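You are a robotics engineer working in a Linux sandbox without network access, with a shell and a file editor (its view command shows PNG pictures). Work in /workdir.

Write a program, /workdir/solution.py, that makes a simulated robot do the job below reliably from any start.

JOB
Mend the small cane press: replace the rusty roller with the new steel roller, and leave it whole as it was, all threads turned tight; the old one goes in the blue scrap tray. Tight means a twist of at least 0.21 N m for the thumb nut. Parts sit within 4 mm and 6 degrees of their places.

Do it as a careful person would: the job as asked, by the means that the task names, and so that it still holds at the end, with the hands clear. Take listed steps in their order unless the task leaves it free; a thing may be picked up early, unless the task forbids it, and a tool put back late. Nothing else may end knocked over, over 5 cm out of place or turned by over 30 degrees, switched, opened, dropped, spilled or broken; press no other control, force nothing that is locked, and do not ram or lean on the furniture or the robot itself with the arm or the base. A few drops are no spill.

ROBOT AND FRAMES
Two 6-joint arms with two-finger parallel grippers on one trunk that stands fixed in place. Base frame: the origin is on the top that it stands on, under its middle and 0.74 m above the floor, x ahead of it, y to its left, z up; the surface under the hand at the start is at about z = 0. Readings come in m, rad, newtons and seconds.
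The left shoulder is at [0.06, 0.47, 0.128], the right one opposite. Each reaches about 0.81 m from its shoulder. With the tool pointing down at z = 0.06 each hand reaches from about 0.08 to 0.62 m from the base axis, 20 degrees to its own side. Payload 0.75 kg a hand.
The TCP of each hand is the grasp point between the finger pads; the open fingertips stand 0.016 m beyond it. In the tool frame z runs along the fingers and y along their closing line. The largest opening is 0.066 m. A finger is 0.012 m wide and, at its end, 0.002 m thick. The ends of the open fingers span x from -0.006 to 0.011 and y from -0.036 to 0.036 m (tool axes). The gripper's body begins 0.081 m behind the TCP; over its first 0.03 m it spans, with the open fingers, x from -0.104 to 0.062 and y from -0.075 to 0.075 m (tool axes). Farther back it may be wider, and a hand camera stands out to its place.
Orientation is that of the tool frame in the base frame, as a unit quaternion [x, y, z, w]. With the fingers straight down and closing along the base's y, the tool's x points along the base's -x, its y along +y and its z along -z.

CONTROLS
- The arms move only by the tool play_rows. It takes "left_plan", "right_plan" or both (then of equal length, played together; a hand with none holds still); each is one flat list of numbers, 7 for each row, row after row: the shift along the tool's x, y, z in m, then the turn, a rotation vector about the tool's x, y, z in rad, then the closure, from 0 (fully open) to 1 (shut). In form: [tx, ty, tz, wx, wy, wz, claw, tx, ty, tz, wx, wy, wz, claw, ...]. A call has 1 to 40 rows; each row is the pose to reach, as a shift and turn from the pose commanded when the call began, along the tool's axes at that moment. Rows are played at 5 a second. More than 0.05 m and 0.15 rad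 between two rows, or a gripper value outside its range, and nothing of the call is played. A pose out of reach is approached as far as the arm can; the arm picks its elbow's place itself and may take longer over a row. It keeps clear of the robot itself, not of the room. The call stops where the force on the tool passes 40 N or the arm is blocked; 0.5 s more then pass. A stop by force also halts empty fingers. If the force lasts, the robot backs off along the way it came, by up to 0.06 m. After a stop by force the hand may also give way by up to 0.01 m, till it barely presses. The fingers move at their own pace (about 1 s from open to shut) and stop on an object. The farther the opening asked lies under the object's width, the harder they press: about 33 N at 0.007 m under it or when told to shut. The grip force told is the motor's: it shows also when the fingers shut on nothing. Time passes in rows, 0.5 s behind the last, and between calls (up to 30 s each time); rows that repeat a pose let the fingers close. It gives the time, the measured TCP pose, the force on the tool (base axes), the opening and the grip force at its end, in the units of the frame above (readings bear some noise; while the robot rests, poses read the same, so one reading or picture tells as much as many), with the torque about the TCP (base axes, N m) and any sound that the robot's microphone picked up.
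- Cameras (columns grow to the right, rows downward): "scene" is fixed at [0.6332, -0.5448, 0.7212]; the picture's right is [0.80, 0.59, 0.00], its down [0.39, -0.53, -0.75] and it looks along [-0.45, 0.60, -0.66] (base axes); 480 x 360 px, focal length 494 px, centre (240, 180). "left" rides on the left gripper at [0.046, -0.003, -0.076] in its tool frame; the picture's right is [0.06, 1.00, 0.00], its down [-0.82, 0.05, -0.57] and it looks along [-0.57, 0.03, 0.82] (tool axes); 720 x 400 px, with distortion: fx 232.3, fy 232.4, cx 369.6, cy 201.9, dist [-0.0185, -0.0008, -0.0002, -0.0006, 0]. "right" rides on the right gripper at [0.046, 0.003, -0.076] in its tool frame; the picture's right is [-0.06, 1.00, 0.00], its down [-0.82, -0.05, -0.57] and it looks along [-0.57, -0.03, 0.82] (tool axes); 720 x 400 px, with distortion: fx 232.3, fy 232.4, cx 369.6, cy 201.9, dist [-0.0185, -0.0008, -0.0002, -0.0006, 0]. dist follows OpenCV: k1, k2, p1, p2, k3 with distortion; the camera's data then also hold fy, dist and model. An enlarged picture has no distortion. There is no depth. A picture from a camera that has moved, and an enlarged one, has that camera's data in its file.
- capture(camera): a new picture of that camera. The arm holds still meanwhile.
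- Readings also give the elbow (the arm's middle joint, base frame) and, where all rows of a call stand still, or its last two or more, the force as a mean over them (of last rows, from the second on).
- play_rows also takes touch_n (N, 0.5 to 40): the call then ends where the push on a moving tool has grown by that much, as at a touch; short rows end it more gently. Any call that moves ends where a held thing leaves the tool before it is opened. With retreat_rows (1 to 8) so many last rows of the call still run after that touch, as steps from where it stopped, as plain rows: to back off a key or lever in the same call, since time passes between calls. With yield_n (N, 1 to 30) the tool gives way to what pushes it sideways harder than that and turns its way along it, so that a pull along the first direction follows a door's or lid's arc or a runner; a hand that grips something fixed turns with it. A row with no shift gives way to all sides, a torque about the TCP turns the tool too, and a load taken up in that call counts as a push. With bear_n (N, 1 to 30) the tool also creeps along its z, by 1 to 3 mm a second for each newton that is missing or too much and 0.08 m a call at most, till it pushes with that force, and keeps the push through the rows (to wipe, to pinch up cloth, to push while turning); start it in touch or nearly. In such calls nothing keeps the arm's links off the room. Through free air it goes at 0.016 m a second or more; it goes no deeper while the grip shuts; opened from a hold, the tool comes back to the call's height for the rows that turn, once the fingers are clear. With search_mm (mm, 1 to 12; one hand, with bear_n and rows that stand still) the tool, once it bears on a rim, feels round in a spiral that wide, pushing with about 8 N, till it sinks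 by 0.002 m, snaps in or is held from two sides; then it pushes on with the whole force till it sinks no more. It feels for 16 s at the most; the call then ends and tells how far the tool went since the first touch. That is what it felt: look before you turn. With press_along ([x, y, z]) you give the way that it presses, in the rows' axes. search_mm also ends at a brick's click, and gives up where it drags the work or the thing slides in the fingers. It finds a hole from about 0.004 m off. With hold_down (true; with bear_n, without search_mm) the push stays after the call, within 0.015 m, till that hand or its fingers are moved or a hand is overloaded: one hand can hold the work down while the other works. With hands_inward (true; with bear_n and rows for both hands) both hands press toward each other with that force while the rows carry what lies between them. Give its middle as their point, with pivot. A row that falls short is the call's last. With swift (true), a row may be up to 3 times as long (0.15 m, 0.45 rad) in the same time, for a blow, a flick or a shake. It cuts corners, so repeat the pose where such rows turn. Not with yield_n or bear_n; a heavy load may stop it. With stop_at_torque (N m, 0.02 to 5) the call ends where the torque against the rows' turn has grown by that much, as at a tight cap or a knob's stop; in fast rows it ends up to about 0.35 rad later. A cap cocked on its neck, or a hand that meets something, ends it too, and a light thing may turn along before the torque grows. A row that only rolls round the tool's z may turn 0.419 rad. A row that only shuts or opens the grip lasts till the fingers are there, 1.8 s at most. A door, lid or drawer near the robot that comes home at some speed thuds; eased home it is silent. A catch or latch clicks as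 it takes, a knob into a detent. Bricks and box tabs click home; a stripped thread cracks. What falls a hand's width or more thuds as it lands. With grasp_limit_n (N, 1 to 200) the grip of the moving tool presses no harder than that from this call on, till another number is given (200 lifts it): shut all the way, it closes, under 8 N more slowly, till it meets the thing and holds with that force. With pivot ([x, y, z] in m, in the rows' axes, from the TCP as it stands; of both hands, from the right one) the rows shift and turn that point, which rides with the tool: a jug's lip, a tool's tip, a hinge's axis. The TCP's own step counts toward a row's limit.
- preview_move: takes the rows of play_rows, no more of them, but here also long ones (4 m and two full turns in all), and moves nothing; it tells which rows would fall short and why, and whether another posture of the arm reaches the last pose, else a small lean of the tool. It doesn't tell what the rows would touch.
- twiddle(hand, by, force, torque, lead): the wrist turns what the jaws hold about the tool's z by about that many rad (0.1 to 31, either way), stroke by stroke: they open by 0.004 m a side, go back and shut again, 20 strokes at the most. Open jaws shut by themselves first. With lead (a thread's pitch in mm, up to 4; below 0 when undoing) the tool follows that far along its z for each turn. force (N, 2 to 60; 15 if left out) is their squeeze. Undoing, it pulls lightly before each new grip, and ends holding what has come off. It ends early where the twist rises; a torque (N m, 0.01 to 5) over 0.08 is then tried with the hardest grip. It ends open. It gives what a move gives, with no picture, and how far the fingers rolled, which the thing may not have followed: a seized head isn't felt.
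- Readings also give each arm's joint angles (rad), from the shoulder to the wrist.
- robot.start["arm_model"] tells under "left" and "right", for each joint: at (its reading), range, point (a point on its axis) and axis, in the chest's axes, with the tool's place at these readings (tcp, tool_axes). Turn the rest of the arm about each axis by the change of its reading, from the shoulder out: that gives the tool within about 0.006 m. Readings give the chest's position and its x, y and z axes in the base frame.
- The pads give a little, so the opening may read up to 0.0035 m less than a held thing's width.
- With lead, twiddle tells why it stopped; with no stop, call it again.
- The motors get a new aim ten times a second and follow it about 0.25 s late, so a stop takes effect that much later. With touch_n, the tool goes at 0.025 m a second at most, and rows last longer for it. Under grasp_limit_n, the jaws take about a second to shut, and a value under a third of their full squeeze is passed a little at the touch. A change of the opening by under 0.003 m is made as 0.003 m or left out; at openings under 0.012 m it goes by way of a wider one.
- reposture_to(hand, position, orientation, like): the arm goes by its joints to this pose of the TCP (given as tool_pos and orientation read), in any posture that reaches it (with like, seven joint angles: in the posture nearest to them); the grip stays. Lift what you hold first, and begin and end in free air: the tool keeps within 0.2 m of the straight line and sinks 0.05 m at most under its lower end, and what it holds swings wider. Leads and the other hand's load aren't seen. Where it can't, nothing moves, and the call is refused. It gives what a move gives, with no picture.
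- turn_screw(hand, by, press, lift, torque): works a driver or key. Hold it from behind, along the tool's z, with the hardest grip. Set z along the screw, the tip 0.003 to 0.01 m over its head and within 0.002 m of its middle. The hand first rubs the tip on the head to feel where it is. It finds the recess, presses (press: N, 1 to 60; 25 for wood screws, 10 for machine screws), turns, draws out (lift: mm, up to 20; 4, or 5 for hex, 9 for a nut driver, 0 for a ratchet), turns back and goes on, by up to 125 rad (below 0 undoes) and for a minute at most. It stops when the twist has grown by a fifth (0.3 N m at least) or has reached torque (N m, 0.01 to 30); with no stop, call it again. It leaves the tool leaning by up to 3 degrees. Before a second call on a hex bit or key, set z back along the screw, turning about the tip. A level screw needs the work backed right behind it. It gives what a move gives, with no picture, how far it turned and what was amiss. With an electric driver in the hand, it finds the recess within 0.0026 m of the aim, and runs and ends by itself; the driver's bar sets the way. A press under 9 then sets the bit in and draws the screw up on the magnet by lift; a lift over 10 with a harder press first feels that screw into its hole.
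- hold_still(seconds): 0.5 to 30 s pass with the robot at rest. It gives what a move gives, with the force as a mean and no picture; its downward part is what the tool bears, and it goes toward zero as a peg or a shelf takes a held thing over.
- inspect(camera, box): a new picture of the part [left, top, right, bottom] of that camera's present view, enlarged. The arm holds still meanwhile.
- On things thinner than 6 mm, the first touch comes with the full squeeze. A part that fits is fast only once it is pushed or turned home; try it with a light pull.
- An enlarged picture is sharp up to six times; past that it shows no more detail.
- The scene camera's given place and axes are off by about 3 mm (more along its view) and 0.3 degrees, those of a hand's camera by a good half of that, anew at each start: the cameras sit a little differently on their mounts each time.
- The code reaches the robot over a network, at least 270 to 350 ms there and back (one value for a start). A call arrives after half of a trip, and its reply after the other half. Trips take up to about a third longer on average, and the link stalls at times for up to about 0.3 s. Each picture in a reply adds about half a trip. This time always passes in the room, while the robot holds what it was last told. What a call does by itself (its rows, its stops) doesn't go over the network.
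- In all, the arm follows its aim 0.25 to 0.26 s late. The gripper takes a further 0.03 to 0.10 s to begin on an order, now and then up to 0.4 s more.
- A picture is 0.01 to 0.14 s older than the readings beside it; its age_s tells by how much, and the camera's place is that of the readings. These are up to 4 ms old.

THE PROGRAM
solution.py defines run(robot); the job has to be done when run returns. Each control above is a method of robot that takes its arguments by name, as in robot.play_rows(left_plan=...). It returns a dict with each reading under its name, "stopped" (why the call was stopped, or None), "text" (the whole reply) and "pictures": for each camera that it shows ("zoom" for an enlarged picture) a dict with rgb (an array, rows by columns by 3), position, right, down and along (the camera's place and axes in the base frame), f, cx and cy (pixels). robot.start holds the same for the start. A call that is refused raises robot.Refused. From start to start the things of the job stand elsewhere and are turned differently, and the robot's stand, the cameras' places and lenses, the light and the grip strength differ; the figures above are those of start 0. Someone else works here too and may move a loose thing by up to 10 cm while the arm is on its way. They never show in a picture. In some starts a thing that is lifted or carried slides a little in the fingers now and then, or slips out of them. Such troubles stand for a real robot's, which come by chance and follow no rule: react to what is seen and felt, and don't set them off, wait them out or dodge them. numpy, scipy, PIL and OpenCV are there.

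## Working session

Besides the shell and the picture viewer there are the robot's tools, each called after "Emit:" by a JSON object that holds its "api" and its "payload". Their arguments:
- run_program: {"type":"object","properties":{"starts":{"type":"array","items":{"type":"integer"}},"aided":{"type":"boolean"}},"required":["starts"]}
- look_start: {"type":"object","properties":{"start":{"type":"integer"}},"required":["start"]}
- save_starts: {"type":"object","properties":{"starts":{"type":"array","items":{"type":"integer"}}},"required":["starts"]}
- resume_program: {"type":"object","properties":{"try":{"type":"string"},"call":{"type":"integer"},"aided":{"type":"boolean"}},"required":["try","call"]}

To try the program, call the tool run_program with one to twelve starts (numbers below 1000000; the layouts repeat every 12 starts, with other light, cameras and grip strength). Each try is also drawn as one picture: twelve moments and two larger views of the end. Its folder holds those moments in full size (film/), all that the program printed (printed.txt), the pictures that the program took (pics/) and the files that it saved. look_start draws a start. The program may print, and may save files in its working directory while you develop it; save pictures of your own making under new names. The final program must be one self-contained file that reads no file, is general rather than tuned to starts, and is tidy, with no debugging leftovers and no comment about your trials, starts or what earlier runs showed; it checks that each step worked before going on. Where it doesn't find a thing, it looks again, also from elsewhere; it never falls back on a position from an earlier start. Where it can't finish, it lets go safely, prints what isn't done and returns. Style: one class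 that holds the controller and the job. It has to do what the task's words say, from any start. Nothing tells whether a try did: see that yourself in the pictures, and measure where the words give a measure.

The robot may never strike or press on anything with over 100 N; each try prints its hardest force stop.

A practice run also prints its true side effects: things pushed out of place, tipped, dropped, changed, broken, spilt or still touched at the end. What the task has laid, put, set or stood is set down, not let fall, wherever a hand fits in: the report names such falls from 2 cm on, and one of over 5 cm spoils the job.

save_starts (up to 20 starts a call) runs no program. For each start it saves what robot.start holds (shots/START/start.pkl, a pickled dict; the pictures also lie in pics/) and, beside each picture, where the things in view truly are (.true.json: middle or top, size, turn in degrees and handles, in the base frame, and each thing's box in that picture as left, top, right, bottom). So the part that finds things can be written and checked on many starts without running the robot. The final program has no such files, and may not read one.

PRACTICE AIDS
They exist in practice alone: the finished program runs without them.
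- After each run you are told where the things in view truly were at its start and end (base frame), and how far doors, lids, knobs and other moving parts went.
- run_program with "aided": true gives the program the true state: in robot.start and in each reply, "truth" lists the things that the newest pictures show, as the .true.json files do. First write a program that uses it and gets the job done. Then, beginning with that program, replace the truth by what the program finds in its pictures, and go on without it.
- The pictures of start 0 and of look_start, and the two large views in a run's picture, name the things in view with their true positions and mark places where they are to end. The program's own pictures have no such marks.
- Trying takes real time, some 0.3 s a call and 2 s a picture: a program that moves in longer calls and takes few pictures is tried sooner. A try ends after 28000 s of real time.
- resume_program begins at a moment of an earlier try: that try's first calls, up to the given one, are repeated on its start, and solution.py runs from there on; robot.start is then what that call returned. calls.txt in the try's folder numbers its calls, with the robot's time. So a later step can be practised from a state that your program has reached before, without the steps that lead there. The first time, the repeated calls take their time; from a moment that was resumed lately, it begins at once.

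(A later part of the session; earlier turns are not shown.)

```bash
cd /workdir/dev && cat d_arm.py e_ctl.py
```

```text
# ---------------------------------------------------------------- the arms

HANDS, SIDE = ("left", "right"), {"left": 1, "right": -1}
JOINTS = [0, 1, 3, 4, 5, 6]
OPENING, CRUISE, ROLL, STEEPEST = 0.066, 0.235, 2.85, 34 * DEG
DEAD_BAND = np.array([2.3, 17, 4.5, 1.7, 2.3, 2.2]) * 1e-3
JOINT_STEP = np.array([0.08, 0.045, 0.07, 0.1, 0.08, 0.14])


def hand_pose(position, facing, lean=0.0):
    """Fingers down with the camera looking toward facing; a lean makes it look more steeply down."""
    return frame(position) @ turn("z", facing) @ frame(axes=np.diag([-1.0, 1, -1])) @ turn("y", lean)


def facing_of(pose):
    return np.arctan2(-pose[1, 0], -pose[0, 0])


def slant(pose):
    """By how much the tool leans."""
    return np.arccos(np.clip(-pose[2, 2], -1, 1))


def wrap(angle):
    return (angle + np.pi) % (2 * np.pi) - np.pi


def at_height(pose, height):
    return shift(z=height - pose[2, 3]) @ pose


def between(a, b, share):
    return a @ from_twist(to_twist(inverse(a) @ b) * share)


def make_arm(start, hand):
    model = start["arm_model"][hand]
    chest = frame(start["chest position"], np.array(start["chest axes"]).T)
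    axes = np.array(model["axis"])[JOINTS] @ chest[:3, :3].T
    tool = chest @ frame(model["tcp"], Rotation.from_matrix(np.array(model["tool_axes"]).T).as_matrix())
    arm = Record(at=np.array(model["at"])[JOINTS], points=apply(chest, np.array(model["point"])[JOINTS]), tool=tool,
                 axes=axes / np.linalg.norm(axes, axis=1)[:, None], limits=np.array(model["range"])[JOINTS],
                 slack=np.zeros(6), claw=0.0, seen=None, mounts=[], calibrated=False)
    size = error_basis(arm, arm.at, np.eye(4), 0).shape[1]
    arm.errors, arm.doubt = np.zeros(size), np.eye(size)
    return arm


def chain(arm, angles):
    """Pose of the tool, pose of each joint, and the twist that each joint gives for one rad."""
    pose, joints, twists = np.eye(4), [], []
    for point, axis, turned in zip(arm.points, arm.axes, Rotation.from_rotvec(arm.axes * (angles - arm.at)[:, None]).as_matrix()):
        joints.append(pose @ frame(point))
        twists.append(np.r_[np.cross(joints[-1][:3, 3], pose[:3, :3] @ axis), pose[:3, :3] @ axis])
        pose = pose @ frame(point - turned @ point, turned)
    return pose @ arm.tool, joints, np.array(twists).T


def solve_joints(arm, pose, angles):
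    """Joint angles near the given ones that reach a pose, and whether they do so within their ranges."""
    for _ in range(30):
        tool, _, twists = chain(arm, angles)
        miss, rows = to_twist(inverse(tool) @ pose), adjoint(inverse(tool)) @ twists
        if np.abs(miss).max() < 2e-5:
            return angles, bool(((angles > arm.limits[:, 0] + 0.04) & (angles < arm.limits[:, 1] - 0.04)).all())
        step = np.linalg.solve(rows.T @ rows + 1e-5 * np.eye(6), rows.T @ miss)
        angles = angles + step / max(1, np.abs(step).max() / 0.5)
    return angles, False


def error_basis(arm, angles, mount, load):
    """How each unknown fault of the arm, at one standard deviation, twists the hand's camera in its own frame."""
    tool, joints, twists = chain(arm, angles)
    sag = twists.T @ np.r_[0, 0, -load, np.cross(tool[:3, 3], (0, 0, -load))]
    columns = [np.diag([0.012, 0.012, 0.002, 0.002, 0.002, 0.02]), twists * [0.02, 0.01, 0.01, 0.03, 0.03, 0.03],
               twists * sag * 0.005] + [adjoint(joint) * np.repeat((0.0007, 0.003), 3) for joint in joints]
    return np.hstack([adjoint(inverse(tool @ mount)) @ np.hstack(columns), np.diag(np.repeat((0.0017, 0.003), 3))])


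def level(place, lie=np.eye(4), height=None):
    """The nearest pose in which a thing has its lie on a level top, at a given height or at that which it seems to have."""
    ground = place @ inverse(lie)
    return shift(*ground[:2, 3], ground[2, 3] if height is None else height) @ turn("z", heading(ground)) @ lie


def other_hand(hand):
    return HANDS[hand == "left"]


# ---------------------------------------------------------------- the controller and the job

STEPS = (("left", "back nut", "table"), ("right", "front nut", "table"), ("right", "bridge", "table"),
         ("right", "top roller", "rest"), ("left", "rusty roller", "tray"), ("right", "new roller", "press"),
         ("right", "top roller", "press"), ("right", "bridge", "press"), ("right", "front nut", "press"),
         ("left", "back nut", "press"))
NUT_OPENING, PITCH, THREAD = 0.046, 1.25 * MM, 7.5 * MM
TIGHT, TIGHTEN_TO = 0.3, 0.38  # N m as read, of which about 0.05 is friction in the wrist
BEARING, STICKING = 14.0, 22.0  # N as read
BLOCKS, PAD, LEANS = 29, 6 * MM, (0, -12, 12, -24, 24, -48, 48, -66, 66, -90, 90, -150, 150)


class Failure(Exception):
    """The job cannot go on."""


class Setback(Failure):
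    """A step has not worked out this time; it is given up when the same has happened so often."""
    limit = 8


class Bump(Setback):
    """A move has been stopped."""
    limit = 4


class PressMender:
    def __init__(self, robot):
        self.robot, self.start, self.reading = robot, robot.start, robot.start
        self.arms = {hand: make_arm(robot.start, hand) for hand in HANDS}
        self.things, self.palm, self.steps = catalogue(), shape(palm_solids()), list(STEPS)
        self.parking, self.bare, self.working = {}, None, HANDS[0]
        self.tints = {camera: make_view(picture).table for camera, picture in robot.start["pictures"].items()}
        self.scene_camera = camera_pose(robot.start["pictures"]["scene"])
        for hand, arm in self.arms.items():
            arm.mounts.append(to_twist(inverse(self.read_tool(hand)) @ camera_pose(robot.start["pictures"][hand])))
            arm.to_tool = inverse(self.mount(hand))

    # ------------------------------------------------------------ readings and where the hands truly are

    def call(self, control, **arguments):
        try:
            self.reading = {**self.reading, **getattr(self.robot, control)(**arguments)}
        except self.robot.Refused as refusal:
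            raise Setback(f"{control} was refused: {refusal}") from refusal
        return self.reading

    def read_tool(self, hand):
        return frame(self.reading[hand + "_tool_pos"], Rotation.from_quat(self.reading[hand + "_orientation"]).as_matrix())

    def gap(self, hand):
        return self.reading[hand + "_finger_gap"]

    def mount(self, hand):
        return from_twist(np.mean(self.arms[hand].mounts, 0))

    def read_camera(self, hand):
        """A picture taken since the last move tells the pose more finely than the joints do."""
        arm = self.arms[hand]
        return self.read_tool(hand) @ self.mount(hand) if arm.seen is None else arm.seen

    def joints(self, hand):
        angles = np.array(self.reading[hand + "_joint angles"])[JOINTS]
        return solve_joints(self.arms[hand], self.read_camera(hand) @ inverse(self.mount(hand)), angles)[0]

    def basis(self, hand, angles):
        load = sum(thing.weight for thing in self.things.values() if thing.base == hand)
        return error_basis(self.arms[hand], angles, self.mount(hand), load)

    def camera(self, hand):
        return self.read_camera(hand) @ from_twist(self.basis(hand, self.joints(hand)) @ self.arms[hand].errors)

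    def camera_doubt(self, hand):
        basis = self.basis(hand, self.joints(hand))
        return basis @ self.arms[hand].doubt @ basis.T + spread(np.eye(4), 0.4, 0.1)

    def tool(self, hand):
        return self.camera(hand) @ self.arms[hand].to_tool

    def wrist(self, hand):
        """How far the last joint has rolled about the tool's z."""
        arm = self.arms[hand]
        return self.joints(hand)[-1] * np.sign(arm.axes[-1] @ arm.tool[:3, 2])

    def bearing(self, hand, pose):
        """The way from the shoulder to a place, which is where the hand faces there with its wrist unrolled."""
        return np.arctan2(*(pose[:3, 3] - self.arms[hand].points[0])[1::-1])

    def aim(self, hand, pose, angles):
        """Joint angles at which the tool truly has a pose, and whether it is within reach."""
        arm, mount = self.arms[hand], self.mount(hand)
        for _ in range(2):
            error = from_twist(self.basis(hand, angles) @ arm.errors)
            angles, reached = solve_joints(arm, pose @ inverse(mount @ error @ arm.to_tool), angles)
        return angles, reached

    def eased(self, hand, pose):
        """The pose, with the hand leaning toward the shoulder as far as the arm needs for keeping its elbow bent."""
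        arm, bearing = self.arms[hand], self.bearing(hand, pose)
        wrist, axis = apply(inverse(arm.tool), arm.points[4]), np.array([np.sin(bearing), -np.cos(bearing), 0])
        stretch = np.interp(pose[2, 3], (0.19, CRUISE), (0.593, 0.58))
        for lean in np.arange(0, 30, 0.25) * DEG:
            leaning = frame(pose[:3, 3], Rotation.from_rotvec(axis * lean).as_matrix() @ pose[:3, :3])
            if np.linalg.norm(apply(leaning, wrist) - arm.points[1]) < stretch:
                break
        return leaning

    def posture(self, hand, pose, angles):
        """Joint angles for a pose, or for a more upright one where the wrist cannot lean that far."""
        for share in np.linspace(0, 1, 11):
            aimed, reached = self.aim(hand, self.eased(hand, between(pose, hand_pose(pose[:3, 3], facing_of(pose)), share)), angles)
            if reached:
                return aimed
        raise Setback(f"the {hand} hand cannot reach {pose[:3, 3].round(3)}")

    def reaches(self, hand, pose):
        arm, bearing = self.arms[hand], self.bearing(hand, pose)
        waist, wrist = bearing * arm.axes[0, 2], wrap(bearing - facing_of(pose)) * np.sign(arm.axes[-1] @ arm.tool[:3, 2])
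        return np.allclose(self.eased(hand, pose), pose) and self.aim(hand, pose, np.r_[waist, arm.at[1:5], wrist])[1]

    # ------------------------------------------------------------ where the things are

    def place(self, name):
        """Pose of a thing or of a hand's tool; None for a thing that is not found."""
        if name == "table" or name in HANDS:
            return self.tool(name) if name in HANDS else np.eye(4)
        thing = self.things[name]
        base = self.place(thing.base)
        return None if base is None or thing.pose is None else base @ thing.pose

    def note(self, name, base, place):
        self.things[name].base, self.things[name].pose = base, inverse(self.place(base)) @ place

    def riders(self, base):
        return [name for name, thing in self.things.items() if thing.base == base]

    def taken(self, name, place):
        """Whether another thing of the same kind is known to be at a place."""
        alike = [self.place(other) for other, thing in self.things.items()
                 if other != name and thing.kind == self.things[name].kind and not thing.lost]
        return any(pose is not None and np.linalg.norm((pose - place)[:3, 3]) < 0.02 for pose in alike)

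    def body(self, name):
        """A thing's shape together with all that sits in it."""
        solids = [solid for rider in self.riders(name) for solid in moved(self.things[rider].solids, self.things[rider].pose)]
        return shape(self.things[name].solids + solids) if solids else self.things[name].shape

    def surroundings(self, *left_out):
        """Shapes and poses of all known things but some and what sits in these."""
        known = [(thing.shape, self.place(name)) for name, thing in self.things.items()
                 if name not in left_out and thing.base not in left_out and not thing.lost]
        return [(body, place) for body, place in known if place is not None]

    # ------------------------------------------------------------ moving

    def send(self, hand, commands, touching=False, **options):
        """Plays joint angles as rows, and keeps account of how far the command then leads each joint."""
        arm, start = self.arms[hand], self.joints(hand)
        origin = inverse(chain(arm, start + arm.slack)[0])
        rows = [[*to_twist(origin @ chain(arm, angles)[0]), arm.claw] for angles in commands]
        reply = self.call("play_rows", **{hand + "_plan": np.ravel(rows).tolist()}, **options)
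        arm.seen = None
        ended = self.joints(hand)
        arm.slack = commands[-1] - ended
        if reply["stopped"] or "out of reach" in reply["text"]:
            arm.slack = np.zeros(6)
        elif not touching:
            trust = np.interp(np.abs(ended - start), (0.002, 0.004, 0.05), (0, 0.4, 1))
            usual = np.sign(commands[-1] - commands[-min(len(commands), 6)] + (ended - start) * 0.01) * DEAD_BAND
            arm.slack += trust * (usual - arm.slack)
        return reply

    def play(self, hand, poses, hold=1, **options):
        """Takes the tool through true poses, no joint too fast and each led by its dead band the way that it goes."""
        arm, commands = self.arms[hand], []
        angles = turning = self.joints(hand)
        slack = np.clip(arm.slack, -DEAD_BAND - 0.004, DEAD_BAND + 0.004)
        for pose in poses:
            before, angles = angles, self.posture(hand, pose, angles)
            going = np.abs(angles - turning) > 0.0012
            slack = np.where(going, np.sign(angles - turning) * DEAD_BAND, slack)
            turning = np.where(going, angles, turning)
            commands += list(np.linspace(before, angles, int(np.abs((angles - before) / JOINT_STEP).max()) + 2)[1:] + slack)
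        commands = np.array(commands + commands[-1:] * hold)
        for part in np.array_split(commands, (len(commands) + 39) // 40):
            reply = self.send(hand, part, **options)
            if reply["stopped"]:
                raise Bump(f"the {hand} hand was stopped on its way")

    def move(self, hand, pose, pace=0.025, **options):
        """A straight move of pace metres a row at most."""
        start = self.tool(hand)
        twist = to_twist(inverse(start) @ pose)
        count = int(np.ceil(max(np.linalg.norm(twist[:3]) / pace, np.linalg.norm(twist[3:]) / min(4.4 * pace, 0.11), 1)))
        self.play(hand, [between(start, pose, (k + 1) / count) for k in range(count)], **options)

    def rise(self, hand, height=CRUISE):
        tool = self.tool(hand)
        if tool[2, 3] < height - 0.012:
            self.move(hand, at_height(tool, height), 0.015)

    def travel(self, hand, pose):
        """Goes over everything to a high pose, turning the way that keeps the wrist within its range."""
        self.rise(hand)
        start = self.tool(hand)
        facing = self.bearing(hand, start) - self.wrist(hand)
        by = self.bearing(hand, pose) - wrap(self.bearing(hand, pose) - facing_of(pose)) - facing
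        if abs(by) > 2.8:
            self.move(hand, hand_pose((start[:3, 3] + pose[:3, 3]) / 2, facing + by / 2))
        self.move(hand, pose)

    def go_home(self, hand):
        home = hand_pose((0.28, 0.55 * SIDE[hand], 0.26), -SIDE[hand] * 90 * DEG)
        if np.linalg.norm((self.tool(hand) - home)[:3, 3]) > 0.04:
            self.travel(hand, home)

    def approach(self, hand, pose):
        """Travels to a pose once the other hand is out of the way."""
        self.go_home(other_hand(hand))
        self.working = hand
        self.travel(hand, pose)

    def hover(self, hand, pose, aside=0.0):
        """Goes high above a pose and a little behind it, where the camera sees it well; aside, it sees past a load."""
        above = at_height(hand_pose(pose[:3, 3], facing_of(pose)), CRUISE)
        self.approach(hand, min((above @ shift(0.04, side * aside) for side in (1, -1)), key=lambda pose: abs(pose[0, 3] - 0.23)))

    def lift(self, hand, pace):
        """Raises the tool straight up, clear of what it stands between."""
        tool = self.tool(hand)
        self.move(hand, at_height(tool, np.clip(0.21, tool[2, 3], tool[2, 3] + 0.14)), pace)

    def settle(self, hand, pose, within=0.001, height=0.004):
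        """Corrects the tool's pose in free air till the friction of the joints leaves it close."""
        for _ in range(6):
            miss = to_twist(inverse(pose) @ self.tool(hand))
            if np.linalg.norm(miss * (1, 1, 0, 0.03, 0.03, 0.06)) < within and abs(miss[2]) < height:
                break
            self.move(hand, pose, 0.01, hold=2)

    def lower(self, hand, pose, beyond=0.0):
        """Lets the tool down to a pose, or beyond, till it bears on something. From step to step the command takes the
        lead that the friction of the joints calls for, which also keeps the tool on its line."""
        lead, height = np.zeros(3), self.tool(hand)[2, 3] - pose[2, 3]
        while height > 0.0015 - beyond:
            wanted = shift(z=max(height - 0.005, -beyond - 0.001)) @ pose
            self.move(hand, shift(*lead) @ wanted, 0.005, touching=True)
            before, height = height, self.tool(hand)[2, 3] - pose[2, 3]
            push, stalled = self.reading[hand + "_wrist_force"][2], before - height < 0.0012
            if push > BEARING or stalled and (push > 0.6 * BEARING or lead[2] < -0.007):
                break
            lead = np.clip(lead + 0.5 * (wanted - self.tool(hand))[:3, 3], (-0.0025, -0.0025, -0.008), (0.0025, 0.0025, 0))

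    def relax(self, hand):
        """Takes the push off the arm where it stands."""
        self.send(hand, [self.joints(hand)] * 2, touching=True)

    def set_fingers(self, hand, opening, **options):
        arm = self.arms[hand]
        arm.claw = float(np.clip(1 - opening / OPENING, 0, 1))
        self.send(hand, [self.joints(hand) + arm.slack] * 2, touching=True, **options)

    def roll_to(self, hand, angle, opening, pace=0.41, **options):
        """Sets the fingers, then rolls the wrist alone, as far as one call goes."""
        arm, start, by = self.arms[hand], self.joints(hand), angle - self.wrist(hand)
        arm.claw = float(np.clip(1 - opening / OPENING, 0, 1))
        rows = [[0, 0, 0, 0, 0, rolled, arm.claw] for rolled in np.linspace(0, by, int(abs(by) / pace) + 2)[:40]]
        reply = self.call("play_rows", **{hand + "_plan": np.ravel(rows).tolist()}, **options)
        arm.seen = None
        arm.slack = np.zeros(6) if reply["stopped"] else np.r_[(arm.slack + start - self.joints(hand))[:5], 0]
        return reply

    # ------------------------------------------------------------ looking

    def look(self, camera, points=None):
        """An enlarged picture that holds the given points, or else all of the view; its pose is where the camera truly is."""
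        whole = self.start["pictures"][camera]
        size = np.array(whole["rgb"].shape[1::-1])
        pixels = np.array([(0, 0), size])
        if points is not None:
            pose = self.camera(camera) if camera in HANDS else self.scene_camera
            lens = Record(f=whole["f"], centre=np.array([whole["cx"], whole["cy"]]))
            pixels = np.clip(project(lens, apply(inverse(pose), points)), 0, size)
        half = size / 2 * np.clip(((np.ptp(pixels, axis=0) + 24) / size).max(), 1 / 6, 0.96)
        middle = np.clip((pixels.min(0) + pixels.max(0)) / 2, half, size - half)
        window = np.r_[middle - half, middle + half].round().astype(int).tolist()
        view = make_view(self.call("inspect", camera=camera, box=window)["pictures"]["zoom"], self.tints[camera])
        view.camera = camera
        if camera in HANDS:
            arm = self.arms[camera]
            if arm.seen is None:
                arm.mounts.append(to_twist(inverse(self.read_tool(camera)) @ view.pose))
            arm.seen = view.pose
            view.pose, view.doubt = self.camera(camera), self.camera_doubt(camera)
        else:
            view.pose, view.doubt = self.scene_camera @ inverse(camera_pose(whole)) @ view.pose, spread(np.eye(4), 2.5, 0.2)
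        return view

    def look_at(self, camera, name, margin=0.0):
        return self.look(camera, widened(apply(self.place(name), self.body(name).corners), margin))

    def hiding(self, view, *left_out):
        """What may stand before other things in a picture, as shapes with their poses in the camera's frame."""
        scene = self.surroundings(*left_out) + [(shape(finger_solids(self.gap(hand))), self.tool(hand)) for hand in HANDS]
        scene += [(self.palm, self.tool(hand)) for hand in HANDS if hand != view.camera]
        return [(body, inverse(view.pose) @ pose) for body, pose in scene]

    def sight(self, view, name, guesses, millimetres, degrees, mirroring=False):
        """The best fit of a thing to a picture near some guesses, which are unsure by so much along the table's axes.

        A thing that mirrors what is around it is fitted by its edges alone."""
        thing, body, others, fits = self.things[name], self.body(name), self.hiding(view, name, "tray"), []
        to_camera, tries, spin = inverse(view.pose), 2500 if len(guesses) == 1 else 1200, 9 if thing.kind == "nut" else 0
        for guess in guesses:
            doubt = spread(frame(guess[:3, 3]), millimetres, degrees) + spread(guess, 0, (0, 0, spin))
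            doubt = carry(to_camera, doubt) + view.doubt
            found = locate(view, thing.unpainted if mirroring else body, to_camera @ guess, doubt, others, tries)
            if found and not self.taken(name, view.pose @ found.pose):
                found.place, found.paint = view.pose @ found.pose, painted(view, body, found.pose, others)
                found.merit = (found.fit + found.least) * (1 + found.paint)
                fits.append(found)
        best = max(fits, key=lambda found: found.merit, default=None)
        return best if best and best.fit > 0.3 and best.paint > 0.2 and best.length > 100 else None

    def scan(self, view, name, low, high):
        """Seeks a thing anywhere between two corners of the table."""
        thing, body = self.things[name], self.body(name)
        size = np.ptp(body.corners, axis=0).max()
        step, others = 12 if size > 0.05 else 20, self.surroundings(name, "tray")
        stances = [turn("z", angle * DEG) @ lie for tipped, lie in enumerate(thing.lies)
                   for angle in range(0, 360 if tipped else 360 // thing.symmetry, step)]
        guesses = sweep(view, body, stances, low, high, self.hiding(view, name, "tray"), min(0.011, size / 6))
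        guesses = [guess for guess in guesses if all(clearance(*other, [(*guess[:2, 3], 0.002)]) > 0 for other in others)]
        return self.sight(view, name, guesses, (8, 8, 1), (0.2, 0.2, step / 2))

    def find_fingers(self, hand):
        """Measures where the camera sits on the hand."""
        arm, body = self.arms[hand], shape(finger_solids(self.gap(hand)))
        view = self.look(hand, apply(self.tool(hand), np.array([(x, y, z) for x, z in ((12, 20), (-12, -10)) for y in (-42, 42)]) * MM))
        found = locate(view, body, arm.to_tool, spread(np.eye(4), 1.7, 0.17))
        if found is None or found.fit < 0.5:
            raise Setback(f"the fingers of the {hand} hand are not seen")
        arm.to_tool = found.pose

    def check_press(self, hand):
        """Learns the arm's faults from where the press appears to the hand's camera."""
        arm, view = self.arms[hand], self.look_at(hand, "press")
        guess = inverse(view.pose) @ self.place("press")
        found = locate(view, self.body("press"), guess, 2 * view.doubt + spread(np.eye(4), 0.7, 0.2), self.hiding(view, "press"))
        if found is None or found.fit < 0.5 or found.length < 300:
            return False
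        basis, surprise = self.basis(hand, self.joints(hand)), to_twist(guess @ inverse(found.pose))
        noise = found.covariance / 6 + spread(np.eye(4), 0.15, 0.04)
        gain = arm.doubt @ basis.T @ np.linalg.inv(basis @ arm.doubt @ basis.T + noise)
        arm.errors, arm.doubt = arm.errors + gain @ surprise, arm.doubt - gain @ basis @ arm.doubt
        return True
```

```bash
cd /workdir/dev && sed -n 1,290p f_job.py
```

```text
    def check_hold(self, hand, name):
        """Measures how a part sits in the fingers."""
        if self.slipped(hand, name):
            raise Setback(f"the {name} has slipped out of the fingers")
        thing, view = self.things[name], self.look_at(hand, name, 0.012)
        to_tool, others, fits = self.arms[hand].to_tool, self.hiding(view, name), []
        for slide, tilt in ((0, 2), (0, 7), (12, 0), (0, 14), (24, 0), (0, 24)):
            guesses = [to_tool @ at(way * slide, 0, 0) @ turn("y", way * tilt * DEG) @ thing.pose for way in (1, -1)]
            fits += [locate(view, body, guess, spread(to_tool, *thing.play), others)
                     for guess in guesses for body in (thing.shape, thing.unpainted)]
            found = max(filter(None, fits), key=lambda found: found.fit + found.least, default=None)
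            if found and found.fit > (0.72 if thing.paint == STEEL else 0.6) and found.least > 0.5:
                break
        found = found and locate(view, thing.shape, found.pose, spread(to_tool, 0.3, 0.3), others, 300)
        thing.measured = bool(found and found.fit > 0.4 and found.least > 0.3)
        if thing.measured:
            thing.pose = inverse(to_tool) @ found.pose

    def slipped(self, hand, name):
        return self.gap(hand) < self.things[name].width - 0.006

    def tilt(self, name):
        """By how much a held part is tipped about the closing line of the fingers."""
        upward = self.things[name].pose[:3, 2]
        return np.arctan2(upward[0], -upward[2])

    def askew(self, name):
        """Whether a part sits too badly in the fingers to be fitted."""
        thing = self.things[name]
        slide, tilt = abs(thing.pose[0, 3] / MM - thing.grip[1]), abs(self.tilt(name) / DEG)
        return not thing.measured or slide > thing.leeway[0] or tilt > thing.leeway[1]

    # ------------------------------------------------------------ finding things

    def find_from_afar(self, name):
        """Whether the fixed camera finds the press, the tray or the rest; the press also shows how that camera stands."""
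        for hand in HANDS:
            self.go_home(hand)
        found = self.scan(self.look("scene"), name, (0, -0.42), (0.42, 0.42))
        if found:
            self.note(name, "table", level(found.place, height=0))
            found = self.sight(self.look_at("scene", name, 0.01), name, [self.place(name)], (4, 4, 0.3), (0.1, 0.1, 2))
        if not found or found.fit < 0.45:
            return False
        self.note_seen(name, "table", level(found.place, height=0))
        if name == "press":
            self.scene_camera = self.place(name) @ inverse(found.place) @ self.scene_camera
        return True

    def survey(self):
        """Finds the press, the tray and the rest, and chooses where the nuts and the bridge are to wait."""
        for name in ("press", "tray", "rest"):
            self.things[name].lost = not self.find_from_afar(name)
        whole = self.look("scene")
        bare, inside = on_table(whole, whole.bare, TABLE)
        bare = cv2.morphologyEx(np.uint8((bare > 0.5) & inside), cv2.MORPH_CLOSE, np.ones((3, 3), np.uint8))
        self.bare = cv2.distanceTransform(np.pad(bare, 1), cv2.DIST_L2, 5)[1:-1, 1:-1] * CELL
        self.seek_lost(self.working)
        for hand, name, x, y in (("right", "bridge", 115, 0), ("right", "front nut", 105, -130), ("left", "back nut", 105, 130)):
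            self.parking[name] = self.free_place(hand, name, self.place("press") @ at(x, y, 0))

    def calibrate(self, hand):
        """Learns the faults of an arm by looking at the press from several sides."""
        side, press, seen = SIDE[hand], self.place("press"), 0
        self.go_home(hand)
        self.set_fingers(hand, OPENING)
        self.find_fingers(hand)
        for (x, y, z), facing in (((0, 90, 255), 90), ((60, 80, 230), 130), ((-20, 80, 230), 50), ((0, 130, 225), 90)):
            self.approach(hand, hand_pose((press @ at(x, y * side, z))[:3, 3], -side * facing * DEG))
            seen += self.check_press(hand)
        if seen < 2:
            self.things["press"].lost = True
            raise Setback(f"the {hand} hand does not see the press")
        self.arms[hand].calibrated = True

    def note_seen(self, name, base, place):
        """Notes a thing where it is seen, trimmed to the way it must rest there."""
        thing = self.things[name]
        if base in ("table", "tray") and thing.kind != "fixture":
            base = "tray" if (np.abs(apply(inverse(self.place("tray")), place[:3, 3])[:2]) < (0.06, 0.095)).all() else "table"
        if base != "press" and place[2, 2] > np.cos(15 * DEG):
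            place = level(place, np.eye(4) if base == "rest" else thing.lies[0])
        self.note(name, base, place)
        thing.lost = False
        if base == "press":
            x, y, height = np.maximum((thing.pose - thing.seat)[:3, 3], (-1, -1, 0))
            if thing.kind == "nut":
                thing.pose = shift(z=height) @ thing.seat
            elif np.linalg.norm((x, y, height)) < 0.0035 and thing.pose[2, 2] > np.cos(3 * DEG):
                thing.pose = thing.seat

    def sight_on(self, view, name, base, poses):
        """The best fit of a thing near some poses on a base, which leaves it more or less free.

        The rest looks much the same when it is shifted by the spacing of its blocks, so these poses are tried as well."""
        millimetres = {"press": (0.3, 1.5, 2.5), "rest": (2, 3, 0.7)}.get(base, (6, 6, 1.5))
        degrees = (1.5, 0.3, 0.5) if base == "press" else (0.3, 0.3, 3)
        mirroring = base == "press" and self.things[name].paint == STEEL
        poses = [pose @ at(x, 0, 0) for pose in poses for x in ((0, -BLOCKS, BLOCKS) if name == "rest" else (0,))]
        found = self.sight(view, name, [self.place(base) @ pose for pose in poses], millimetres, degrees, mirroring)
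        return None if found and base == "table" and found.least < (0.2 if name == "tray" else 0.3) else found

    def spot(self, hand, name):
        """Brings the place of a thing, and of the base that it is on, up to date as the hand's camera sees them."""
        thing = self.things[name]
        if name == "press":
            self.check_press(hand)
            return
        if thing.base != "table":
            self.spot(hand, thing.base)
        found = self.sight_on(self.look_at(hand, name, 0.015), name, thing.base, [thing.pose])
        if not found:
            for missing in {name, thing.base} - {"table", "press"}:
                self.things[missing].lost = True
            raise Setback(f"the {name} is not where it was")
        strayed = np.linalg.norm((found.place - self.place(name))[:2, 3])
        self.note_seen(name, thing.base, found.place)
        if strayed > 0.012:
            raise Setback(f"the {name} has moved")

    def haunts(self, name):
        """The bases and poses there, other than the table, that a thing may have fallen back to."""
        thing = self.things[name]
        if thing.kind != "fixture":
            yield "press", [shift(z=height) @ thing.seat for height in np.arange(0, thing.entry, 0.007)]
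        if thing.kind == "roller":
            yield "rest", [at(x, 0, thing.notch[2, 3] / MM) for x in (-78, -39, 0, 39, 78)]

    def find_around(self, hand, name, centre):
        """Whether a thing is found from above a point of the table."""
        reach = 0.13 + np.linalg.norm(self.things[name].shape.corners[:, :2], axis=1).max()
        self.hover(hand, hand_pose(centre, self.bearing(hand, frame(centre))), 0.09 if self.riders(hand) else 0)
        view = self.look(hand, widened(centre, reach))
        fits = [(base, self.sight_on(view, name, base, poses)) for base, poses in self.haunts(name)]
        fits = [(base, found) for base, found in fits + [("table", self.scan(view, name, centre[:2] - 0.13, centre[:2] + 0.13))] if found]
        for base, found in sorted(fits, key=lambda entry: -entry[1].merit):
            closer = self.look(hand, widened(apply(found.place, self.body(name).corners), 0.025))
            found = self.sight_on(closer, name, base, [inverse(self.place(base)) @ found.place])
            if found and found.fit > 0.5:
                self.note_seen(name, base, found.place)
                return True
        return False

    def seek(self, hand, name):
        """Looks for a thing around where it last was, then all over the table, with each hand on its side."""
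        last = self.place(name)
        if self.things[name].kind == "fixture" and self.find_from_afar(name):
            return
        last = np.array([0.2, 0, 0]) if last is None else last[:3, 3] * (1, 1, 0)
        centres = [last] + [np.array([x, y, 0]) for x in (0.16, 0.32) for y in (-0.36, -0.18, 0, 0.18, 0.36)]
        for seeker in (hand, other_hand(hand)) * 2:
            for centre in sorted(centres, key=lambda centre: np.linalg.norm(centre - last)):
                with suppress(Setback):
                    if centre[1] * SIDE[seeker] > -0.12 and self.find_around(seeker, name, centre):
                        return
        raise Failure(f"the {name} is not found")

    def seek_lost(self, hand):
        for name, thing in self.things.items():
            if thing.lost:
                self.seek(hand, name)

    # ------------------------------------------------------------ choosing grips and places

    def room(self, pose, opening, *left_out):
        """How near the hand comes to other things on its way down to a pose."""
        points = apply(pose, hand_points(opening))
        points = np.vstack([points + (0, 0, height) for height in (0, 0.03, 0.06)])
        return min(clearance(body, place, points) for body, place in self.surroundings(*left_out))

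    def ease(self, hand, pose, name, base):
        """How well a pose of the tool suits: it should be within reach, have room and roll the wrist little."""
        room = self.room(pose, self.things[name].width + 0.02, name) if base == "table" else 0
        return 300 * min(room, 0.01) - abs(wrap(self.bearing(hand, pose) - facing_of(pose))) - 100 * (not self.reaches(hand, pose))

    def grips(self, name, leans=(0,)):
        """The poses, in its own frame, in which the tool can hold a part; they lean about the middle of the pads."""
        thing = self.things[name]
        count, middle = max(thing.symmetry, 2), np.multiply(thing.grip, MM) - (0, 0, PAD)
        return [turn("z", k * 2 * np.pi / count) @ hand_pose(middle, np.pi / 2, lean * DEG)
                @ shift(z=-PAD if abs(lean) <= 90 else -2 * PAD) for lean in leans for k in range(count)]

    def best_grip(self, hand, name):
        """The easiest grip; a leaning one is second best, as the part then has to be gripped anew for fitting it."""
        thing, place, seat = self.things[name], self.place(name), self.place("press") @ self.things[name].seat

        def merit(grip):
            fitting = max(self.ease(hand, seat @ grip, name, "press"), -4) if thing.kind == "roller" else 0
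            canted = abs((place @ grip)[2, 1])
            return self.ease(hand, place @ grip, name, thing.base) + 2 * fitting - 8 * (slant(grip) + canted)

        grips = self.grips(name)
        if thing.base == "table":
            grips = [grip for grip in self.grips(name, LEANS)
                     if slant(place @ grip) < STEEPEST and self.room(place @ grip, thing.width + 0.02, name) > -0.002]
        if not grips:
            thing.lost = True
            raise Setback(f"there is no room to grip the {name}")
        return max(grips, key=merit)

    def free_place(self, hand, name, wished):
        """The bare place nearest to a wished one where a part and the hand that sets it there have room."""
        thing, spots = self.things[name], TABLE[::2, ::2].reshape(-1, 3)
        taken = self.surroundings(name) + [(self.things[other].shape, place) for other, place in self.parking.items() if other != name]
        for spot in spots[np.argsort(np.linalg.norm(spots - wished[:3, 3], axis=1))]:
            for yaw in (0, np.pi / 2):
                place = frame(spot) @ turn("z", heading(wished) + yaw) @ thing.lies[0]
                points = apply(place, thing.shape.corners)
                cells = np.clip(np.round((points - TABLE[0, 0])[:, :2] / CELL).astype(int), 0, np.array(self.bare.shape) - 1)
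                if self.bare[tuple(cells.T)].min() < 0.018 or self.bare[tuple(cells.mean(0).astype(int))] < 0.045:
                    continue
                if min(clearance(body, pose, points) for body, pose in taken) > 0.018 and any(
                        self.reaches(hand, shift(z=0.06) @ place @ grip) and self.room(place @ grip, thing.width + 0.02, name) > 0.01
                        for grip in self.grips(name)):
                    return place
        raise Setback(f"there is no room on the table for the {name}")

    # ------------------------------------------------------------ picking and placing

    def check_grip(self, hand, name):
        if abs(self.gap(hand) - self.things[name].width) > 0.0035:
            self.things[name].lost = True
            raise Setback(f"the fingers did not close on the {name}")

    def pick(self, hand, name):
        thing, grip = self.things[name], self.best_grip(hand, name)
        in_slots = thing.kind == "roller" and thing.base == "press"
        self.set_fingers(hand, min(thing.width + 0.022, OPENING))
        self.hover(hand, self.place(name) @ grip)
        self.spot(hand, name)
        if thing.base == "press":
            self.move(hand, at_height(self.place(name) @ grip, max(self.place(name)[2, 3] + 0.07, 0.2)))
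        self.move(hand, shift(z=0.05) @ self.place(name) @ grip, 0.02)
        self.spot(hand, name)
        pose = self.place(name) @ grip
        self.settle(hand, shift(z=0.043) @ pose, 0.002)
        self.move(hand, pose, 0.006)
        self.settle(hand, pose, 0.0015, 0.002)
        self.set_fingers(hand, 0)
        self.check_grip(hand, name)
        self.note(name, hand, self.place(name))
        thing.pose = frame(thing.pose[:3, 3] * (1, 0, 1), grip[:3, :3].T)
        if in_slots:
            self.draw_out(hand, name)
        else:
            self.move(hand, shift(z=0.03) @ self.tool(hand), 0.006)
        self.lift(hand, 0.01)
        self.check_hold(hand, name)

    def draw_out(self, hand, name):
        """Raises a roller step by step midway between the cheeks; where it sticks, it is eased back and levelled."""
        thing, seat, lead = self.things[name], self.place("press") @ self.things[name].seat, np.zeros(3)
        for _ in range(30):
            height = (self.place(name) - seat)[2, 3]
            if height > thing.entry:
                return
            wanted = self.goal(name, shift(z=height + 0.009) @ seat)
            self.move(hand, shift(*lead) @ wanted, 0.005, touching=True)
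            lead = np.clip(lead + 0.5 * (wanted - self.tool(hand))[:3, 3], (-0.0025, -0.0025, 0), (0.0025, 0.0025, 0.012))
            if -self.reading[hand + "_wrist_force"][2] > STICKING:
                self.move(hand, shift(z=-0.006) @ self.tool(hand), 0.005, touching=True)
                self.check_hold(hand, name)
                lead = np.zeros(3)
        raise Setback(f"the {name} sticks between the cheeks")

    def goal(self, name, place):
        """The pose of the tool that has a held part at a place."""
        return place @ inverse(self.things[name].pose)

    def bring(self, hand, name, base, poses, entry):
        """Holds a part just above the easiest of some poses on a base, and returns that place."""
        pose = max(poses, key=lambda pose: self.ease(hand, self.goal(name, self.place(base) @ pose), name, base))
        goal, small = lambda: self.goal(name, self.place(base) @ pose), self.things[name].kind == "nut"
        self.hover(hand, goal(), 0 if base == "table" or small else 0.09)
        if base != "table":
            self.spot(hand, base)
        self.move(hand, at_height(goal(), CRUISE))
        self.move(hand, shift(z=entry + 0.016) @ goal(), 0.015)
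        if base != "table" and small:
            self.spot(hand, base)
        self.check_hold(hand, name)
        if base == "press" and self.askew(name):
            raise Setback(f"the {name} has slid in the fingers")
        self.settle(hand, shift(z=entry + 0.005) @ goal(), {"press": 0.0008, "rest": 0.0012}.get(base, 0.003))
        return self.place(base) @ pose

    def enter_slots(self, hand, name, place):
        """Starts a roller between the cheeks; one that catches on a cheek tips in the fingers and would wedge."""
        self.lower(hand, shift(z=self.things[name].entry - 0.011) @ self.goal(name, place))
```

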